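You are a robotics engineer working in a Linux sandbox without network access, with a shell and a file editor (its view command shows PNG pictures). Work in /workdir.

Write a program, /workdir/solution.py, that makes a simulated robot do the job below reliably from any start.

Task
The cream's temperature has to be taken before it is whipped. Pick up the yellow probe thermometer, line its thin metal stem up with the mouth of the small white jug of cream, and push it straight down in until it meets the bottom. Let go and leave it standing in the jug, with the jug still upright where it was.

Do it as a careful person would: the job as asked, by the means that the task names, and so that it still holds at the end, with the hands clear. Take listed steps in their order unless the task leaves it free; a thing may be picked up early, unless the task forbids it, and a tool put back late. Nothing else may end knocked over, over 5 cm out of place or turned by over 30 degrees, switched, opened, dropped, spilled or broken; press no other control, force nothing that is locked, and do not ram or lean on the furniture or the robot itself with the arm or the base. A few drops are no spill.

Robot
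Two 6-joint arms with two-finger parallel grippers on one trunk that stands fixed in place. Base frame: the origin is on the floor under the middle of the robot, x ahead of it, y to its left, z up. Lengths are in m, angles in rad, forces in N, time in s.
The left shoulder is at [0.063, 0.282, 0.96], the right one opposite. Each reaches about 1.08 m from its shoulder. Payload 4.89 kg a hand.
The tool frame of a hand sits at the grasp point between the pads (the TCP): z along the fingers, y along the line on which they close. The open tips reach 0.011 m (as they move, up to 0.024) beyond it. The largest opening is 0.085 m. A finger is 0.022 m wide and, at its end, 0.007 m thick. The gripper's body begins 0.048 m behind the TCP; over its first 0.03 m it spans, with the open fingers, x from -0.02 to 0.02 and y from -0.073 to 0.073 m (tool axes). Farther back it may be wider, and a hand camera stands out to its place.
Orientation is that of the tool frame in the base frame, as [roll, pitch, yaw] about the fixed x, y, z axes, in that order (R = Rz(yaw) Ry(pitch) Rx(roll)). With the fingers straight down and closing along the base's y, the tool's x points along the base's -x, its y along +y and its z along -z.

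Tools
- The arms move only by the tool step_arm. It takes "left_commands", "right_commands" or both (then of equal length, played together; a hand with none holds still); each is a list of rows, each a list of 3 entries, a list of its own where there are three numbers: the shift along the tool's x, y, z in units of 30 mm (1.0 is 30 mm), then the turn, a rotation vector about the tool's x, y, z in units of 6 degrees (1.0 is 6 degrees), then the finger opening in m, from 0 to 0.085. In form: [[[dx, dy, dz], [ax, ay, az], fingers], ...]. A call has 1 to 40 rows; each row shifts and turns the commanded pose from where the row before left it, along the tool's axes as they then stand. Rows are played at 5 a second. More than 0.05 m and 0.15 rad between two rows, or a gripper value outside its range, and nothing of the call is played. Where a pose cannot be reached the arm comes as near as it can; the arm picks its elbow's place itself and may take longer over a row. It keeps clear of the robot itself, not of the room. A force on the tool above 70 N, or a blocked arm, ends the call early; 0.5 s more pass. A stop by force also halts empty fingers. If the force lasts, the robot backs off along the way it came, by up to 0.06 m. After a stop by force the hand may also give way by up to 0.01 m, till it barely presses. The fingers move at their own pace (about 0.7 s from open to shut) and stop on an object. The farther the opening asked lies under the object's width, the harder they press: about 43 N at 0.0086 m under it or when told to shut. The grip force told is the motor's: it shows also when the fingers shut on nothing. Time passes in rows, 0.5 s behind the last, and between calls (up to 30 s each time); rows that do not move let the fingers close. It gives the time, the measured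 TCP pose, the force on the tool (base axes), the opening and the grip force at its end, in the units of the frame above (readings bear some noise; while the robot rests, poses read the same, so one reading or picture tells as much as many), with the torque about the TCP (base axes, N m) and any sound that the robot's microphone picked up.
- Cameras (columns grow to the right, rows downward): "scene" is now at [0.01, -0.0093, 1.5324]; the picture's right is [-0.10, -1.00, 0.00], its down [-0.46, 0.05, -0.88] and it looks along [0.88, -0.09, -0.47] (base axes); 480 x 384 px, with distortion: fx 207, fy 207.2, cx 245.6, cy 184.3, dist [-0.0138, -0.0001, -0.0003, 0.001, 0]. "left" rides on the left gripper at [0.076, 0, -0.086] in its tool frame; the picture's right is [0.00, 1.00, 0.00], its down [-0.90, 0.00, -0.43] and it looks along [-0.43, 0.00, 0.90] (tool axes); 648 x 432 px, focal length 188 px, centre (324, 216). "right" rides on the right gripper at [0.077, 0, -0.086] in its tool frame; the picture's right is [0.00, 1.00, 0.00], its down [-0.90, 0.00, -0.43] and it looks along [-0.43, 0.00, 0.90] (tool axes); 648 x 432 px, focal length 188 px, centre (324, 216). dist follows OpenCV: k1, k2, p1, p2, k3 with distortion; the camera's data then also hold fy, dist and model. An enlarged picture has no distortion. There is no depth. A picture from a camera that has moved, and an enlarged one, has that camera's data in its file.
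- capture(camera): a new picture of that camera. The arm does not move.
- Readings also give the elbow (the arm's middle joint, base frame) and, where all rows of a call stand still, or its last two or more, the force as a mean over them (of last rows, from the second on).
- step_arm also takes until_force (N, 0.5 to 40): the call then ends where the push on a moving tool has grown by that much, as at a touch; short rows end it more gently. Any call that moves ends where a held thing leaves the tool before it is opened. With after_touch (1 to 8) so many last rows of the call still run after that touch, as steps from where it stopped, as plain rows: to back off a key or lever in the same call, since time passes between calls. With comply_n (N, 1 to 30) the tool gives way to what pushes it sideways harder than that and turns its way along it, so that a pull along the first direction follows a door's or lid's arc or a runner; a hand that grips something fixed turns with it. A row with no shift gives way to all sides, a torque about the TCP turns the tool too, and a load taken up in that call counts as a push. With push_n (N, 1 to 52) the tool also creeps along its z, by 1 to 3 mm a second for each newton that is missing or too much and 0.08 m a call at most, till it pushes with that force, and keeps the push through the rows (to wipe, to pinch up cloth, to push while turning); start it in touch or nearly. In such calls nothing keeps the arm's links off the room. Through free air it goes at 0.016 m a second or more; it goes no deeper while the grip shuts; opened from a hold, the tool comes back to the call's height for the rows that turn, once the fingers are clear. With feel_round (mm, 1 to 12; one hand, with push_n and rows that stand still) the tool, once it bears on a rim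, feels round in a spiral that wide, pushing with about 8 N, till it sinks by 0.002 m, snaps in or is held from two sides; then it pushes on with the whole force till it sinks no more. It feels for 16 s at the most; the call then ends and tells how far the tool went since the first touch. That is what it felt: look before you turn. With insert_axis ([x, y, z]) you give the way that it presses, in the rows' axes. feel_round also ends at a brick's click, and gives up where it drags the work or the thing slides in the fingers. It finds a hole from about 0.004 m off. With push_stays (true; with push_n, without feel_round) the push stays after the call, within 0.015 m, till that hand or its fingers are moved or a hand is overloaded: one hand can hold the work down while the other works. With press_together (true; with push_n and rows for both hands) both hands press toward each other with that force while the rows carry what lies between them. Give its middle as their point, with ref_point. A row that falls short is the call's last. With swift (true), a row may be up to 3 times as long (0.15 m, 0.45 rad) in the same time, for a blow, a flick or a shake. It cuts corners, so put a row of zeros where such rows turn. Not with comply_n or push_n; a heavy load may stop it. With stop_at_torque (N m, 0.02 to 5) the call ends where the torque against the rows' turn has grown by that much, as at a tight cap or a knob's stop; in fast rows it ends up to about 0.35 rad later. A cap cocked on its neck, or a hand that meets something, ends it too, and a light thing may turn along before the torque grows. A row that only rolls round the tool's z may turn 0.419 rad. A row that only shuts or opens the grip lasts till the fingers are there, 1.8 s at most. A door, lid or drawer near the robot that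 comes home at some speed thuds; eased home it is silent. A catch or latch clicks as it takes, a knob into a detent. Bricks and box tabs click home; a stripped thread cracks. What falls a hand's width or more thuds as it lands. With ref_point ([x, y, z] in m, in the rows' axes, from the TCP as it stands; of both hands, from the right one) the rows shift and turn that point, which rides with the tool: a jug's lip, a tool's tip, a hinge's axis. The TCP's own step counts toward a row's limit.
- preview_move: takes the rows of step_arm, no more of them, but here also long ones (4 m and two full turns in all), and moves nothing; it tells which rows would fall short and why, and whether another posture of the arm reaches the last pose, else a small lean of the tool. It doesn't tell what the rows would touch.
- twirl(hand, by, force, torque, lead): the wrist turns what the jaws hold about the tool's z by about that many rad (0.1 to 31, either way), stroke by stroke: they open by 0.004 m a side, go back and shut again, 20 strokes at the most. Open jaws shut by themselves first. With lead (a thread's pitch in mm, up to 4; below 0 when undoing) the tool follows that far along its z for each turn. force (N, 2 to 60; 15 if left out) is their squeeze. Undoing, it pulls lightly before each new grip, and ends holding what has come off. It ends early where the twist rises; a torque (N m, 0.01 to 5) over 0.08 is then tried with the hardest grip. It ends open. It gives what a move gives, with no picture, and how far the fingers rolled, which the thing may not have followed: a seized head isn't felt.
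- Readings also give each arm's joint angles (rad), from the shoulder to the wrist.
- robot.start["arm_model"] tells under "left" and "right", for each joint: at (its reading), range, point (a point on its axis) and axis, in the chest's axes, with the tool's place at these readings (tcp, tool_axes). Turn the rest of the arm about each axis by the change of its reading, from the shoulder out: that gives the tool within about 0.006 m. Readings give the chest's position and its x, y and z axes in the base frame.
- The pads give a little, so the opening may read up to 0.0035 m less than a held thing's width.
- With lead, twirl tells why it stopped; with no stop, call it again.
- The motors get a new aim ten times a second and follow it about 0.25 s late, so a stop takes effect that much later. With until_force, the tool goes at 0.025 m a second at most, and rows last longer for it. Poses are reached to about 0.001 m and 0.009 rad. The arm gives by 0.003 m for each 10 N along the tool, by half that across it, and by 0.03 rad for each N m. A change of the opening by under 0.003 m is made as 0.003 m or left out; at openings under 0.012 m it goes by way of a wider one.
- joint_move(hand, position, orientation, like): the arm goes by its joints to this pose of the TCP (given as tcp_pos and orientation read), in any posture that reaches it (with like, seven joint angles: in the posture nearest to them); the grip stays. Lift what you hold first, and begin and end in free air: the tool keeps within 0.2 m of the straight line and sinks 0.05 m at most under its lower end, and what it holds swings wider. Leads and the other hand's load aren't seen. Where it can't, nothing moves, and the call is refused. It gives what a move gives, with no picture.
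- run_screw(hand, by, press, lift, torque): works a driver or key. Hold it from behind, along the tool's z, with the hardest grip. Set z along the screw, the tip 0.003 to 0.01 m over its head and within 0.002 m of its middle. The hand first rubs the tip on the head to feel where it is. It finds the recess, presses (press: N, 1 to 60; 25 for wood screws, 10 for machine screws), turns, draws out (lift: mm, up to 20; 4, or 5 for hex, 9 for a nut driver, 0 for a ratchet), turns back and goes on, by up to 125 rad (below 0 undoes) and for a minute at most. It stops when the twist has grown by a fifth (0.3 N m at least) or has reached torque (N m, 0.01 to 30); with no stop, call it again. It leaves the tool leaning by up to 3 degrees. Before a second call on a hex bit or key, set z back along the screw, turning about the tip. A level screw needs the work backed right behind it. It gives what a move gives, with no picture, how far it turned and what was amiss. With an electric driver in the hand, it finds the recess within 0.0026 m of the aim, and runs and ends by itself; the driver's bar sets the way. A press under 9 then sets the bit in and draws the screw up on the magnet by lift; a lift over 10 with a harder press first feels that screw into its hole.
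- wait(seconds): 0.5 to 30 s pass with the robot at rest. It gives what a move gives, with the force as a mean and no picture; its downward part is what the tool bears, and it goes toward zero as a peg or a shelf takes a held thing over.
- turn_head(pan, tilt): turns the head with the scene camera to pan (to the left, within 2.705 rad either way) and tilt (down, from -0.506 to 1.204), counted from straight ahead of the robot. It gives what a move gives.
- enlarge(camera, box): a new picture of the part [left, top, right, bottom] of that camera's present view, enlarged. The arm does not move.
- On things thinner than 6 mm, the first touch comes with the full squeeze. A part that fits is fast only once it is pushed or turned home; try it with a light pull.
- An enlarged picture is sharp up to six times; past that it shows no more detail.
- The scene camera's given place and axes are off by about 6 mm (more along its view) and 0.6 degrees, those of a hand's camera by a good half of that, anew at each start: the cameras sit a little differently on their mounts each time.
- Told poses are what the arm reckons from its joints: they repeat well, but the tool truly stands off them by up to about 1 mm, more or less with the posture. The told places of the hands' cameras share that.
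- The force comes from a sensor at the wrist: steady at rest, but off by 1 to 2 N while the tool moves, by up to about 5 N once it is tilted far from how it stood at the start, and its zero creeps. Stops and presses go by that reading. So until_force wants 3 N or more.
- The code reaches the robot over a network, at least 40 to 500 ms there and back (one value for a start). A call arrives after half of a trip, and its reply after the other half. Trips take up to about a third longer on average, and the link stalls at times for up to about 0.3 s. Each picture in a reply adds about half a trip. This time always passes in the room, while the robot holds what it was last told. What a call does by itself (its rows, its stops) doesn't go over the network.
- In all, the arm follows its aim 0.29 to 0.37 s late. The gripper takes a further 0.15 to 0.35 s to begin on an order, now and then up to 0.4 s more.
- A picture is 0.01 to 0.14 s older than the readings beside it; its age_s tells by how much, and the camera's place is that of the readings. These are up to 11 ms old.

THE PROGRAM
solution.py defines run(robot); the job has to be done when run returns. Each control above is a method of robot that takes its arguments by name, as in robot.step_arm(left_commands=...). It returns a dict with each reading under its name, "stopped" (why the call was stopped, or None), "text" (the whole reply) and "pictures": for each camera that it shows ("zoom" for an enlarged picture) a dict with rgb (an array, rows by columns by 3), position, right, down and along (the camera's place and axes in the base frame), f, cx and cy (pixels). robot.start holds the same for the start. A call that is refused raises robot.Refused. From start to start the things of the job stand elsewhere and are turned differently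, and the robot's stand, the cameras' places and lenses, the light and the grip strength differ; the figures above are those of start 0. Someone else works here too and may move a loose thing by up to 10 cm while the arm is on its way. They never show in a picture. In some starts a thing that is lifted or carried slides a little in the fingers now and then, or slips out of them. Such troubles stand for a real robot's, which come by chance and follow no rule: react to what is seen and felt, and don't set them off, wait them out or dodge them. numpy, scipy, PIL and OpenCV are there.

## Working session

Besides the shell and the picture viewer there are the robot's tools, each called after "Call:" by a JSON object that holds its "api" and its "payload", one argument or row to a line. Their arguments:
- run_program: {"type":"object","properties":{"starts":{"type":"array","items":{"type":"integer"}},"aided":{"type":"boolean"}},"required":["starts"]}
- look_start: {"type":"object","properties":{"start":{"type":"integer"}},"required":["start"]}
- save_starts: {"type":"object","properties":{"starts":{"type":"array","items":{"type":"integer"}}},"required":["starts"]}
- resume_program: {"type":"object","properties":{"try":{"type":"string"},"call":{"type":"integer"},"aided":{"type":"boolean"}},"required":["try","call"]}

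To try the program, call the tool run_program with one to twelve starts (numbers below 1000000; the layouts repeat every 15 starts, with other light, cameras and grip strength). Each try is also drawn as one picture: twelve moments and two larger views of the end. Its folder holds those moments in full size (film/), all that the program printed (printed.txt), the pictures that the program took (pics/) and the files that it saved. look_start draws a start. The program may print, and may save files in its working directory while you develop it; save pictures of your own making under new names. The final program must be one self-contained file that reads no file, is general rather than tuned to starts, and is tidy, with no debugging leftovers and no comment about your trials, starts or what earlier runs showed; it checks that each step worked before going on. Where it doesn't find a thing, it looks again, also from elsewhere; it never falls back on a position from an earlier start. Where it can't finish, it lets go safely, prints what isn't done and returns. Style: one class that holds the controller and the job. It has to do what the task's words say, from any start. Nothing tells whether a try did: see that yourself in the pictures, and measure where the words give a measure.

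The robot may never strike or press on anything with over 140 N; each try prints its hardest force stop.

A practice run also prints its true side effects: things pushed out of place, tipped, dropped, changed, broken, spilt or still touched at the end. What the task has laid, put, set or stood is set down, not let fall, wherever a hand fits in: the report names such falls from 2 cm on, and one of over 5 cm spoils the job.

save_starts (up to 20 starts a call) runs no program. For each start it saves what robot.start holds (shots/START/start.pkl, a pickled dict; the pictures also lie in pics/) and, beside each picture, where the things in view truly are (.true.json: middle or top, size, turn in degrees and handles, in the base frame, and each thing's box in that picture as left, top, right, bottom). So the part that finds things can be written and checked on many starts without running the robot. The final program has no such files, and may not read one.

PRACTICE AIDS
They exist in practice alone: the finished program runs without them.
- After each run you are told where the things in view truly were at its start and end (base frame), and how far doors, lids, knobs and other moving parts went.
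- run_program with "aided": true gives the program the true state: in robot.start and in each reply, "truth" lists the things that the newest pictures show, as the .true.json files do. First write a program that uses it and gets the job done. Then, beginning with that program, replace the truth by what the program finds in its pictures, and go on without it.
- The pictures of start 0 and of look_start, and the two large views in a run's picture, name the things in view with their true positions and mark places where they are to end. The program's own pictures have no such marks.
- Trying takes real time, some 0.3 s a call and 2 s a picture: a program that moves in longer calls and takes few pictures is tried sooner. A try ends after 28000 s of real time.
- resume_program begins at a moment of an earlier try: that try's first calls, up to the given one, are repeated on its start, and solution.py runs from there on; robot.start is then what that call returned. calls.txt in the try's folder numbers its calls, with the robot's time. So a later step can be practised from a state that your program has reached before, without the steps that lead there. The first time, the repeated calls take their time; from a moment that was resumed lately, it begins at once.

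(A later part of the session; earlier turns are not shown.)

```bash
        return frame(level(heading), UP, np.stack([x, y, np.full(x.shape, self.counter + HANDLE_WIDTH / 2)], -1))

    def upright(self, tip, heading):
        """The thermometer standing on its tip, with its frame's z turned toward a heading."""
        return frame(-UP, level(heading), tip + TIP_AT * UP)

    def leaning(self, heading, toward, share=1.0, first_tip=None):
        """The thermometer in the jug, this share of the way from upright to resting on the rim."""
        floor = self.jug + (JUG_FLOOR - JUG[1]) * UP
        first_tip = floor if first_tip is None else first_tip
        lean, way = REST_LEAN * share, level(toward)
        tip = first_tip + min(1.0, 1.2 * share) * (floor - REST_FOOT * way - first_tip) * [1, 1, 0]
        axis = np.cos(lean) * UP + np.sin(lean) * way
        face = level(heading)
        face = face + dot(face, way)[..., None] * ((np.cos(lean) - 1) * way - np.sin(lean) * UP)
        return frame(-axis, face, tip + 0.002 * np.sin(lean) * UP + TIP_AT * axis)

    def find_lying(self, picture, pixels):
        """The thermometer flat on the counter, either way round, and how well that fits."""
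        points = self.onto_level(picture, pixels, self.counter + 0.8 * HANDLE_WIDTH)[:, :2]
        (x, y), (length, width), angle = cv2.minAreaRect(points.astype(np.float32) * 1000)
        heading = np.radians(angle + (90 if width > length else 0))
        pose = self.fit_handle(picture, pixels, lambda v: self.lying(x / 1000 + v[0], y / 1000 + v[1], heading + v[2]),
                               np.array([0.02, 0.02, 0.3]))
        return pose, self.overlap(picture, pixels, pose)

    def find_leaning(self, picture, pixels):
        """The thermometer resting in the jug, and how well that fits."""
        ways = np.radians(np.arange(0, 360, 3.0))
        toward = ways[np.argmax([self.overlap(picture, pixels, pose) for pose in self.leaning(ways, ways)])]
        pose = self.fit_handle(picture, pixels, lambda v: shifted(self.leaning(toward + v[3], toward + v[0]),
                                                                  [v[1], v[2], 0]), np.array([0.1, 0.001, 0.001, 0.5]))
        return pose, self.overlap(picture, pixels, pose)

    def stem_sign(self, picture, pose):
        """Evidence that the stem leaves the handle at its +x end: a thin line there, and the groove near it."""
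        grey = np.log(cv2.GaussianBlur(picture["rgb"].astype(np.float32), (0, 0), 0.7) + 20)

        def sample(along, aside, above):
            points = np.stack(np.broadcast_arrays(along[:, None], aside, above), -1)
            pixels = self.project(picture, carry(pose, points)).astype(np.float32)
            return cv2.remap(grey, pixels, None, cv2.INTER_LINEAR, borderMode=cv2.BORDER_REPLICATE).mean(-1)

        evidence = []
        for end in (1, -1):
            along, aside = np.linspace(0.075, 0.15, 40), np.arange(-0.012, 0.0121, 0.0005)
            line = 0.0
            for slant in np.linspace(-0.06, 0.06, 9):
                strip = sample(end * along, aside + slant * (along[:, None] - 0.065), 0.0)
                ridge = np.abs(strip[:, 7:-7] - (strip[:, :-14] + strip[:, 14:]) / 2)
                ridge -= np.abs(strip[:, :-14] - strip[:, 14:]) / 2
                line = max(line, np.percentile(ridge, 35, axis=0).max())
            top = sample(end * np.arange(0.012, 0.048, 0.0005), np.linspace(-0.005, 0.005, 7), HANDLE_WIDTH / 2).mean(1)
            groove = ((top[:-20] + top[20:]) / 2 - top[10:-10]).max()
            evidence.append(np.sqrt(line) + np.sqrt(max(groove, 0.0)))
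        return evidence[0] - evidence[1]

    def find_probe(self, picture, close=True):
        """The pose of the thermometer on the counter or in the jug; None if it isn't seen well enough."""
        pixels = self.yellow(picture)
        if pixels is None:
            return None
        pose, fit = self.find_lying(picture, pixels)
        if self.jug is not None:
            in_jug, jug_fit = self.find_leaning(picture, pixels)
            if jug_fit > max(fit - 0.05, 0.55):
                return in_jug
        if close and fit < 0.6:
            return None
        return pose if self.stem_sign(picture, pose) > 0 else pose @ np.diag([-1.0, -1.0, 1.0, 1.0])

    @staticmethod
    def is_in_jug(pose):
        return pose[2, 0] < -0.5

    def holding(self):
        return abs(self.now[self.holder + "_opening"] - HANDLE_WIDTH) < 0.005

    def seen_grip(self, picture):
        """The thermometer's pose in the tool frame as the holding hand's camera shows it, or None."""
        pixels = self.yellow(picture)
        if pixels is None:
            return None
        tool = self.tool(self.holder)

        def pose_at(v):
            axes = Rotation.from_rotvec([0, v[3], 0]).as_matrix()
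            return tool @ self.grip @ frame(axes[:, 0], axes[:, 2], v[:3])

        pose = self.fit_handle(picture, pixels, pose_at, np.array([0.02, 0.003, 0.01, 0.2]))
        return np.linalg.inv(tool) @ pose if self.overlap(picture, pixels, pose) > 0.6 else None

    def hand_view(self):
        return self.view(self.holder, (self.tool(self.holder) @ self.grip)[:3, 3], 0.2)

    def check_grip(self, picture=None):
        """Follow a slide of the thermometer in the fingers.  False if it is no longer held."""
        if self.holding():
            seen = self.seen_grip(picture or self.hand_view())
            if seen is None:
                return True
            if not near(self.grip, seen, 0.002, 2.0):
                self.grip = shifted(seen, [0, -seen[1, 3], 0])
            return True
        hand, self.holder, self.grip = self.holder, None, None
        self.set_fingers(hand, AJAR)
        return False

    # ------------------------------------------------------------------ looking round

    def front(self):
        """An x that is surely over the counter: as near as anything was seen standing on it."""
        feet = [thing[0] - shape[0] for thing, shape in ((self.jug, JUG), (self.dredger, DREDGER), (self.bowl, BOWL))
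                if thing is not None]
        return min(feet, default=0.8) + 0.02

    def look_at(self, target, reach, hands=HANDS, tried=0):
        """Bring a hand's camera over a point, as steeply as it reaches, and take a picture."""
        pitch, swing, away = (v.reshape(-1, 1) for v in np.meshgrid(
            np.radians([0, 15, 30, 45, 60]), np.radians([-45, -20, 0, 20, 45]), [0.14, 0.18, 0.24]))
        options = []
        for hand in hands:
            out = target - SHOULDER[hand]
            ahead = level(np.arctan2(out[1], out[0]) + swing[:, 0])
            z, x = np.sin(pitch) * ahead - np.cos(pitch) * UP, -np.cos(pitch) * ahead - np.sin(pitch) * UP
            poses = frame(x, z, target - (away + 0.05 * tried) * z - (0.04 - 0.05 * tried) * x)
            ease = self.ease(hand, self.joints_for(hand, poses))
            merit = (np.minimum(ease, 0.9) - (0.4 * pitch + 0.1 * np.abs(swing) + away)[:, 0]
                     - 0.1 * np.linalg.norm(target - self.tool(hand)[:3, 3]))
            options += [(m, hand, pose) for m, e, pose in zip(merit, ease, poses) if e > 0.4]
        for _, hand, pose in sorted(options, key=lambda option: -option[0])[:4]:
            self.park(HANDS[hand == "left"])
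            self.fingers[hand] = WIDE
            if self.travel(hand, pose):
                return self.view(hand, target, [reach, reach, 0.0])
        return None

    def looks(self, guess, height, reach):
        """Pictures, each with the point it is aimed at: twice at a guessed place, then along the counter."""
        places = [] if guess is None else [(guess, 0), (guess, 1)]
        places += [(np.array([x, y, height]), 1) for x, y in ((0.85, 0.3), (0.85, 0.0), (0.85, -0.22), (1.05, 0.15))]
        for target, tried in places:
            picture = self.look_at(target, reach + 0.08 * tried, tried=tried)
            if picture is not None:
                yield target, picture

    def survey(self):
        """Find the things from the head, with both arms out of the way."""
        for hand in HANDS:
            self.park(hand)
        self.lens["scene"] = self.robot.capture(camera="scene")["pictures"]["scene"]
        picture = self.panorama()
        self.jug = self.find_jug(picture, 0.93, 0.1, (0.3, 0.45))
        self.find_obstacles(picture)
        self.probe = self.find_probe(picture, close=False)
        return picture

    def find_obstacles(self, picture):
        self.dredger = self.find_on_counter(picture, DREDGER, 0.95, 0.05, (0.3, 0.45), 0.42, walls=0.4, avoid=self.jug)
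        bowl = self.find_on_counter(picture, BOWL, 0.9, -0.45, (0.2, 0.18), 0.25)
        self.bowl = self.bowl if bowl is None else bowl

    def measure_jug(self, picture):
        """Measure the jug from a hand, and turn the head camera's axes so that it agrees."""
        from_head = self.jug
        for target, close in self.looks(from_head, self.counter + JUG[1], 0.17):
            self.jug = self.find_jug(close, *target[:2], (0.2, 0.2))
            if self.jug is not None:
                break
            self.jug = from_head
        else:
            raise RuntimeError("the jug was not found standing upright")
        if from_head is not None and np.linalg.norm(self.jug - from_head) < 0.05:
            eye = self.eye("scene")[:3, 3]
            turn = Rotation.from_rotvec(np.cross(unit(from_head - eye), unit(self.jug - eye)))
            self.head_fix = turn.as_matrix() @ self.head_fix
        self.find_obstacles(dict(picture, eye=self.eye("scene")))

    def measure_probe(self):
        guess = None if self.probe is None else self.probe[:3, 3]
        for _, picture in self.looks(guess, self.counter, 0.2):
            pose = self.find_probe(picture)
            if pose is not None:
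                self.probe = pose
                return
        raise RuntimeError("the thermometer was not found")

    # ------------------------------------------------------------------ planning

    @staticmethod
    def grip_for(tilt, along):
        """Fingers tilted toward the tip, camera on the tip's side, finger ends just off the counter."""
        height = FINGER_TIP * np.cos(tilt) + FINGER_HALF_WIDTH * abs(np.sin(tilt)) + 0.002 - HANDLE_WIDTH / 2
        z = np.array([np.sin(tilt), 0.0, -np.cos(tilt)])
        x = np.array([np.cos(tilt), 0.0, np.sin(tilt)])
        return np.linalg.inv(frame(x, z, np.array([along - height * np.tan(tilt), 0.0, height])))

    def grasp_ease(self, hand, probe, grip):
        pose = probe @ np.linalg.inv(grip)
        return self.work_ease(hand, backed(pose, STAND_OFF), pose, shifted(pose, STAND_OFF * UP))

    def plan_push(self, hand, grip, headings=None):
        """The best way to put the thermometer in the jug: (merit, its heading, the way that it will lean)."""
        headings = np.radians(np.arange(90, 271, 7.5)) if headings is None else headings
        heading, toward = np.meshgrid(headings, np.radians(np.arange(0, 360, 15.0)), indexing="ij")
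        toward = toward + heading
        to_tool = np.linalg.inv(grip)
        above = self.upright(self.jug + HOVER * UP, heading[:, :1]) @ to_tool
        way = [self.leaning(heading, toward, share) @ to_tool for share in (0.0, 0.5, 1.0)]
        ease = self.work_ease(hand, above, *way, backed(way[-1], STAND_OFF))

        _, middles, radii = self.posture(hand, self.joints_for(hand, above))
        sight = unit(self.eye("scene")[:3, 3] - self.jug)
        off_sight = (np.linalg.norm(np.cross(middles - self.jug, sight), axis=-1) - radii).min(-1)
        hidden = np.clip(1 - np.nan_to_num(off_sight) / 0.04, 0, 1.5)
        merit = np.where(ease > USABLE, ease - 0.25 * hidden + 0.05 * np.cos(4 * (toward - heading)), -9.0)
        best = np.unravel_index(merit.argmax(), merit.shape)
        return merit[best], heading[best], toward[best]

    def final_grips(self):
        """(merit, hand, grip) of the grips with which the thermometer can be pushed into the jug."""
        found = []
        for hand, tilt, along in itertools.product(HANDS, (5, 12, 20, 30, 40), (-0.012, 0.012)):
            grip = self.grip_for(np.radians(tilt), along)
            merit = self.plan_push(hand, grip)[0]
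            if merit > -9:
                found.append((merit - 0.003 * abs(tilt - 25) - 2 * (along + 0.012), hand, grip))
        return found

    def plan_lay_down(self, hand, grip, finals):
        """A free place on the counter where this grip can lay the thermometer and a final one can take it."""
        x, y, heading = np.meshgrid(self.front() + np.arange(0.02, 0.2, 0.04), np.arange(-0.2, 0.31, 0.05),
                                    np.radians(np.arange(0, 360, 15.0)))
        places = self.lying(x.ravel(), y.ravel(), heading.ravel())
        spine = carry(places, self.spine())
        room = self.clearance(spine, 0.015, self.columns()).min(-1)
        places = places[(room > 0.04) & (spine[..., 0].min(-1) > self.front() - 0.02)]
        merit = self.grasp_ease(hand, places, grip)
        places, merit = places[merit > USABLE], merit[merit > USABLE]
        if not len(places):
            return -9.0, None
        if finals:
            onward = [(self.grasp_ease(taker, places, final), worth) for worth, taker, final in finals]
            merit = np.minimum(merit, np.max([np.where(e > USABLE, np.minimum(e, w), -9.0) for e, w in onward], 0))
        held = self.probe if self.holder is None else self.tool(hand) @ grip
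        merit = (merit - 0.3 * np.linalg.norm(places[:, :3, 3] - held[:3, 3], axis=1)
                 + 0.05 * places[:, :3, 0] @ held[:3, 0])
        return merit.max(), places[merit.argmax()]

    def plan_grasp(self):
        """(hand, grip, roll): a grasp that leads to the jug, or else one to lay the thermometer elsewhere."""
        finals = self.final_grips()
        if not finals:
            raise RuntimeError("no hand reaches the jug")
        if self.is_in_jug(self.probe):
            return self.plan_grasp_in_jug(finals)
        direct = [(min(ease, worth), hand, grip) for worth, hand, grip in finals
                  for ease in [self.grasp_ease(hand, self.probe, grip)] if ease > USABLE]
        if direct:
            return max(direct, key=lambda option: option[0])[1:] + (True,)

        firsts = []
        for hand, tilt, along, way in itertools.product(HANDS, range(-55, 56, 5), (-0.012, 0.012, 0.035), (1, -1)):
            grip = np.diag([way, way, 1.0, 1.0]) @ self.grip_for(np.radians(tilt), along)
            ease = self.grasp_ease(hand, self.probe, grip)
            if ease > USABLE and way * tilt > -35:
                firsts.append((min(ease, 0.8) - 0.006 * abs(tilt) - 2 * abs(along), hand, grip))
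        for _, hand, grip in sorted(firsts, key=lambda option: -option[0])[:8]:
            if self.plan_lay_down(hand, grip, finals)[0] > -5:
                return hand, grip, False
        raise RuntimeError("no hand reaches the thermometer")

    def plan_grasp_in_jug(self, finals):
        """Take the resting thermometer by whichever faces suit: it turns freely on its tip."""
        toward = np.arctan2(-self.probe[1, 0], -self.probe[0, 0])
        headings = np.radians(np.arange(90, 271, 7.5))
        options = []
        for worth, hand, grip in finals:
            way = [self.leaning(headings, toward, share) @ np.linalg.inv(grip) for share in (1.0, 0.5, 0.0)]
            ease = self.work_ease(hand, backed(way[0], STAND_OFF), *way, shifted(way[-1], (JUG[1] + HOVER) * UP))
            options += [(min(e, worth), hand, grip, h) for e, h in zip(ease, headings) if e > USABLE]
        if not options:
            raise RuntimeError("the thermometer stands in the jug unpressed, and no hand reaches it")
        _, hand, grip, heading = max(options, key=lambda option: option[0])
        self.probe = self.leaning(heading, toward)
        return hand, grip, True

    # ------------------------------------------------------------------ the steps of the job

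    def pick_up(self, hand, grip):
        """Grasp the thermometer and lift it.  False if it wasn't where it was thought, or isn't held."""
        in_jug = self.is_in_jug(self.probe)
        self.park(HANDS[hand == "left"])
        self.fingers[hand] = AJAR
        if not self.travel(hand, backed(self.probe @ np.linalg.inv(grip), STAND_OFF)):
            return False
        seen = self.find_probe(self.view(hand, self.probe[:3, 3], 0.2))
        if seen is None or np.linalg.norm(seen[:3, 3] - self.probe[:3, 3]) > 0.025 \
                or seen[:3, 0] @ self.probe[:3, 0] < np.cos(np.radians(12)):
            return False
        face = self.probe[:3, 2]
        self.probe = frame(seen[:3, 0], unit(face - (face @ seen[:3, 0]) * seen[:3, 0]), seen[:3, 3])
        goal = self.probe @ np.linalg.inv(grip)
        self.straight(hand, backed(goal, STAND_OFF - 0.01))
        arrived = self.straight(hand, backed(goal, 0.0 if in_jug else 0.004), 0.006, until_force=TOUCH)
        if arrived and not in_jug:
            arrived = self.feel_counter(hand, goal)
        if arrived:
            self.set_fingers(hand, SHUT)
            self.holder, self.grip = hand, np.linalg.inv(self.tool(hand)) @ self.probe
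            if self.holding() and self.learn_grip(in_jug):
                self.probe = None
                return self.lift_out() if in_jug else self.lift()
            self.holder = self.grip = None
            self.set_fingers(hand, AJAR)
        self.straight(hand, backed(self.tool(hand), STAND_OFF))
        return False

    def feel_counter(self, hand, goal):
        """Touch the counter with the open fingers and rise by what they lengthen in shutting."""
        if self.straight(hand, shifted(goal, -0.016 * UP), 0.002, until_force=TOUCH):
            return False
        height = self.tool(hand)[2, 3] - goal[2, 3] + 0.0055
        if abs(height) > 0.008:
            return False
        return self.straight(hand, shifted(goal, height * UP), 0.004)

    def learn_grip(self, in_jug):
        """Measure how the handle sits between the pads, and what that tells about the camera's mount."""
        hand = self.holder
        axis = unit(self.grip[:3, 0] * [1, 0, 1])
        across = np.array([0.0, np.sign(self.grip[1, 1]), 0.0])
        known = self.grip = frame(axis, np.cross(axis, across), self.grip[:3, 3] * [1, 0, 1])
        seen = self.seen_grip(self.hand_view())
        if seen is None:
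            return False
        slid = (seen[:3, 3] - known[:3, 3]) @ axis
        if in_jug:
            self.grip = shifted(seen, [0, -seen[1, 3], 0])
        elif near(shifted(known, slid * axis), seen, 0.012, 6.0):
            self.grip = shifted(known, slid * axis)
            self.mount[hand] = self.grip @ np.linalg.inv(seen) @ self.mount[hand]
        else:
            return False
        return abs(slid) < 0.02

    def lift(self):
        self.straight(self.holder, shifted(self.tool(self.holder), STAND_OFF * UP), 0.012)
        return self.check_grip()

    def lift_out(self):
        """Turn the resting thermometer upright on its tip and draw it out of the jug."""
        hand, held = self.holder, self.tool(self.holder) @ self.grip
        toward = np.arctan2(-held[1, 0], -held[0, 0])
        face = Rotation.from_rotvec(-REST_LEAN * level(toward + np.pi / 2)).apply(held[:3, 2])
        heading = np.arctan2(face[1], face[0])
        way = [shifted(self.leaning(heading, toward, share), 0.004 * UP) for share in np.linspace(0.95, 0, 16)]
        self.play(hand, np.array(way) @ np.linalg.inv(self.grip))
        if self.check_grip():
            self.straight(hand, shifted(self.tool(hand), (JUG[1] + HOVER - 0.01) * UP), 0.012)
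        return self.holder is not None and self.check_grip()

    def lay_down(self, finals):
        """Lay the held thermometer on the counter, where one of the final grips can take it."""
        hand = self.holder
        for _ in range(3):
            merit, place = self.plan_lay_down(hand, self.grip, finals)
            if merit < -5:
                merit, place = self.plan_lay_down(hand, self.grip, None)
            if place is None:
                return
            arrived = self.travel(hand, shifted(place @ np.linalg.inv(self.grip), STAND_OFF * UP))
            if not self.check_grip():
                return
            if arrived:
                break
        else:
            return
        self.straight(hand, shifted(place @ np.linalg.inv(self.grip), 0.02 * UP), 0.012)
        if not self.check_grip():
            return
        goal = place @ np.linalg.inv(self.grip)
        self.straight(hand, shifted(goal, 0.012 * UP), 0.005)
        self.straight(hand, shifted(goal, -0.012 * UP), 0.002, until_force=TOUCH)
        self.let_go(place)

    def let_go(self, place):
        hand, self.holder, self.grip, self.probe = self.holder, None, None, place
        for opening in (HANDLE_WIDTH + 0.004, HANDLE_WIDTH + 0.01, AJAR):
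            self.set_fingers(hand, opening)
        self.straight(hand, backed(self.tool(hand), STAND_OFF), 0.01)

    def line_up(self):
        """Hold the stem upright over the mouth of the jug, as the head sees it now.  Gives the heading."""
        hand, heading = self.holder, None
        for _ in range(8):
            seen = self.jug_from_head()
            if seen is not None and np.linalg.norm(seen - self.jug) > 0.006:
                self.jug, heading = seen, None
            if heading is not None:
                goal = self.upright(self.jug + HOVER * UP, heading)
                off = carry(self.tool(hand) @ self.grip, self.spine()) - carry(goal, self.spine())
                if np.linalg.norm(off, axis=1).max() < 0.004:
                    return heading
            merit, heading, _ = self.plan_push(hand, self.grip)
            if merit < -5:
                return None
            self.travel(hand, self.upright(self.jug + HOVER * UP, heading) @ np.linalg.inv(self.grip))
            if not self.check_grip():
                return None
        return None

    def push_in(self):
        """Push the upright thermometer straight down till it meets something.  True if that is the jug's bottom."""
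        hand, top = self.holder, self.tool(self.holder)
        depth = HOVER + JUG[1] - JUG_FLOOR
        if self.straight(hand, shifted(top, (0.015 - depth) * UP), 0.008, until_force=TOUCH):
            touched = not self.straight(hand, shifted(top, (-0.012 - depth) * UP), 0.002, until_force=TOUCH)
        else:
            touched = True
        picture = self.hand_view() if self.holding() else None
        if not self.check_grip(picture):
            return False
        tip = carry(self.tool(hand) @ self.grip, self.spine())[-1]
        if touched and abs(tip[2] - self.counter - JUG_FLOOR) < 0.01:
            rim, share = self.find_rim(picture, JUG, np.array([*tip[:2], self.jug[2]]), [0.024, 0.024, 0.006])
            if share > 0.35:
                self.jug = np.array([*rim[:2], self.jug[2]])
                seat = self.tool(hand)
                self.straight(hand, shifted(seat, -0.003 * UP), 0.001)
                self.straight(hand, seat, 0.002)
                self.grip = self.grip @ shifted(np.eye(4), [tip[2] - self.counter - JUG_FLOOR, 0, 0])
                return True
        self.straight(hand, top, 0.012)
        self.check_grip()
        return False

    def rest_on_rim(self, heading):
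        """With the tip on the bottom, ease the stem against the rim and let go."""
        hand = self.holder
        merit, _, toward = self.plan_push(hand, self.grip, np.array([heading]))
        if merit < -5:
            self.straight(hand, shifted(self.tool(hand), (JUG[1] + HOVER) * UP), 0.012)
            return False
        tip = carry(self.tool(hand) @ self.grip, self.spine())[-1] - 0.0005 * UP
        way = np.array([self.leaning(heading, toward, share, tip) for share in np.linspace(0, 1, 25)[1:]])
        self.straight(hand, way[0] @ np.linalg.inv(self.grip), 0.005)
        if not self.play(hand, way[1:] @ np.linalg.inv(self.grip)) or not self.holding():
            self.check_grip()
            return False
        self.let_go(way[-1])
        return True

    def put_in_jug(self):
        for _ in range(3):
            heading = self.line_up()
            if heading is not None and self.push_in():
                return self.rest_on_rim(heading)
            if heading is None or self.holder is None:
                break
        return False

    def work(self):
        self.now = self.robot.turn_head(pan=0.0, tilt=0.58)
        for hand in HANDS:
            self.straight(hand, self.rest_pose(hand), 0.03)
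        for _ in range(10):
            left_at = self.jug
            picture = self.survey()
            if self.pushed_home and self.probe is not None and self.is_in_jug(self.probe):
                if np.linalg.norm(self.jug - left_at) > 0.02:
                    raise RuntimeError("the thermometer stands in the jug, but the jug has moved")
                return
            if left_at is None or self.jug is None or np.linalg.norm(self.jug - left_at) > 0.01:
                self.measure_jug(picture)
            self.measure_probe()
            if self.pushed_home and self.is_in_jug(self.probe):
                return
            self.pushed_home = False
            hand, grip, to_jug = self.plan_grasp()
            if self.pick_up(hand, grip) and to_jug:
                self.pushed_home = self.put_in_jug()
            if self.holder is not None:
                self.lay_down(self.final_grips())
            if self.holder is not None:
                raise RuntimeError("no free place was found to lay the thermometer down")
        raise RuntimeError("too many attempts failed")

    def run(self):
        try:
            self.work()
            trouble = None
        except (RuntimeError, self.robot.Refused) as error:
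            trouble = error
        try:
            if self.holder is not None:
                self.lay_down(None)
            for hand in HANDS:
                if hand != self.holder:
                    self.park(hand)
        except (RuntimeError, self.robot.Refused) as error:
            trouble = trouble or error
        if trouble is None:
            print("Done: the thermometer stands on the bottom of the jug, resting against its rim.")
        else:
            print(f"Not done: the thermometer was not left standing in the jug as asked ({trouble}).")


def run(robot):
    Job(robot).run()
E
cp solution.py main.py
cat > plan_test.py <<'E'
import pickle,json,glob,time,sys,numpy as np
import main as S
from main import *
np.set_printoptions(precision=3,suppress=True,linewidth=200)
TH=[(.811,-.224,-122),(.902,.005,175),(.761,-.113,-125),(.755,-.072,-86),(.857,.043,108),(.945,-.091,-63),(.935,-.229,-57),(.79,.155,-115),(.788,.184,132),(.857,-.195,-40),(.772,-.211,-14),(.837,-.09,-144),(.851,-.276,158),(.864,-.105,-14),(.84,-.276,17)]
JG=[(.7,.273),(.801,.14),(.704,.249),(.865,.125),(.799,.291),(.741,-.009),(.786,.258),(.966,.21),(.958,.396),(.773,.039),(.867,.072),(1.013,.143),(.86,.163),(1.04,.272),(1.091,.298)]
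DR=[(1.05,.027),(1.092,-.164),(.908,-.15),(1.1,-.105),(.99,.07),(1.1,-.18),(1.09,-.03),(1.05,.018),(1.03,-.05),(1.05,-.143),(1.045,-.232),(1.043,-.17),(1.043,-.29),(1.052,.002),(1.098,-.067)]
BW=[(.843,-.493),(.893,-.493),(.793,-.543),(.893,-.543),(.793,-.493),(.893,-.443),(.893,-.493),(.843,-.443),(.893,-.443),(.843,-.443),(.843,-.493),(.843,-.443),(.843,-.493),(.843,-.493),(.893,-.493)]
class R: pass
def job(i):
    r=R();r.start=pickle.load(open(f'shots/{i}/start.pkl','rb'));j=Job(r)
    j.jug=np.array([*JG[i],.98]);j.dredger=np.array([*DR[i],.965]);j.bowl=np.array([*BW[i],1.037])
    x,y,h=TH[i];h=np.radians(h);j.probe=j.lying(x-.065*np.cos(h),y-.065*np.sin(h),h);return j
def desc(g):
    t=np.linalg.inv(g);return 'tilt %.0f along %.3f way %d'%(np.degrees(np.arcsin(t[0,2])),t[0,3],np.sign(t[0,0]))
if __name__=='__main__':
  for i in range(15):
    j=job(i);t=time.time()
    try:
        h,g,d=j.plan_grasp();s=f'{h} {desc(g)} ease {j.grasp_ease(h,j.probe,g):.2f}'
        if not d:
            m,p=j.plan_lay_down(h,g,j.final_grips());j.probe=p;s+=f' RELAY {m:.2f} at {p[:2,3]} {np.degrees(np.arctan2(p[1,0],p[0,0])):.0f} -> '
            h,g,d=j.plan_grasp();s+=f'{h} {desc(g)} {d}'
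        m,hd,tw=j.plan_push(h,g);s+=f' push {m:.2f} {np.degrees(hd):.0f} {np.degrees(tw-hd):.0f}'
    except RuntimeError as e: s=str(e)
    print(i,s,round(time.time()-t,1))
E
python3 plan_test.py
```

```text
[0.18579461 0.62141052 1.431     ] [0.9007437  0.65355514 1.431     ]
0 right tilt 5 along -0.013 way 1 ease 0.78 push 0.54 240 180 0.3
1 right tilt -30 along 0.021 way -1 ease 0.55 RELAY 0.77 at [ 0.798 -0.1  ] -90 -> right tilt 12 along -0.015 way 1 True push 0.87 218 180 1.1
2 right tilt 5 along -0.013 way 1 ease 0.79 push 0.54 240 180 0.3
3 left tilt 12 along 0.009 way 1 ease 0.61 push 0.54 158 180 0.3
4 left tilt -20 along -0.006 way 1 ease 0.65 RELAY 1.00 at [ 0.798 -0.   ] 60 -> left tilt 20 along -0.018 way 1 True push 1.05 172 180 1.3
5 left tilt 30 along 0.026 way 1 ease 0.40 RELAY 0.99 at [0.898 0.15 ] -60 -> left tilt 20 along -0.018 way 1 True push 1.05 120 180 1.3
6 right tilt 30 along -0.021 way 1 ease 1.00 push 1.01 232 255 0.3
7 left tilt -15 along 0.039 way 1 ease 0.78 RELAY 1.01 at [0.768 0.15 ] -75 -> left tilt 20 along -0.018 way 1 True push 1.02 150 165 1.1
8 left tilt 12 along 0.009 way 1 ease 0.49 push 0.43 232 180 0.3
9 right tilt 20 along 0.006 way 1 ease 0.79 push 0.88 225 180 0.3
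10 left tilt 20 along -0.018 way 1 ease 1.00 push 1.05 128 180 0.3
11 right tilt -5 along 0.036 way 1 ease 0.79 RELAY 1.01 at [ 0.808 -0.   ] -105 -> left tilt 30 along -0.021 way 1 True push 1.01 142 105 1.1
12 right tilt -30 along 0.044 way 1 ease 0.47 RELAY 0.71 at [ 0.808 -0.05 ] -105 -> left tilt 20 along 0.006 way 1 True push 0.88 150 180 1.2
13 left tilt 20 along -0.018 way 1 ease 0.50 push 0.96 165 105 0.3
14 right tilt 0 along -0.012 way 1 ease 0.81 RELAY 0.87 at [ 0.818 -0.1  ] -45 -> left tilt 20 along -0.018 way 1 True push 0.92 172 90 1.1
```

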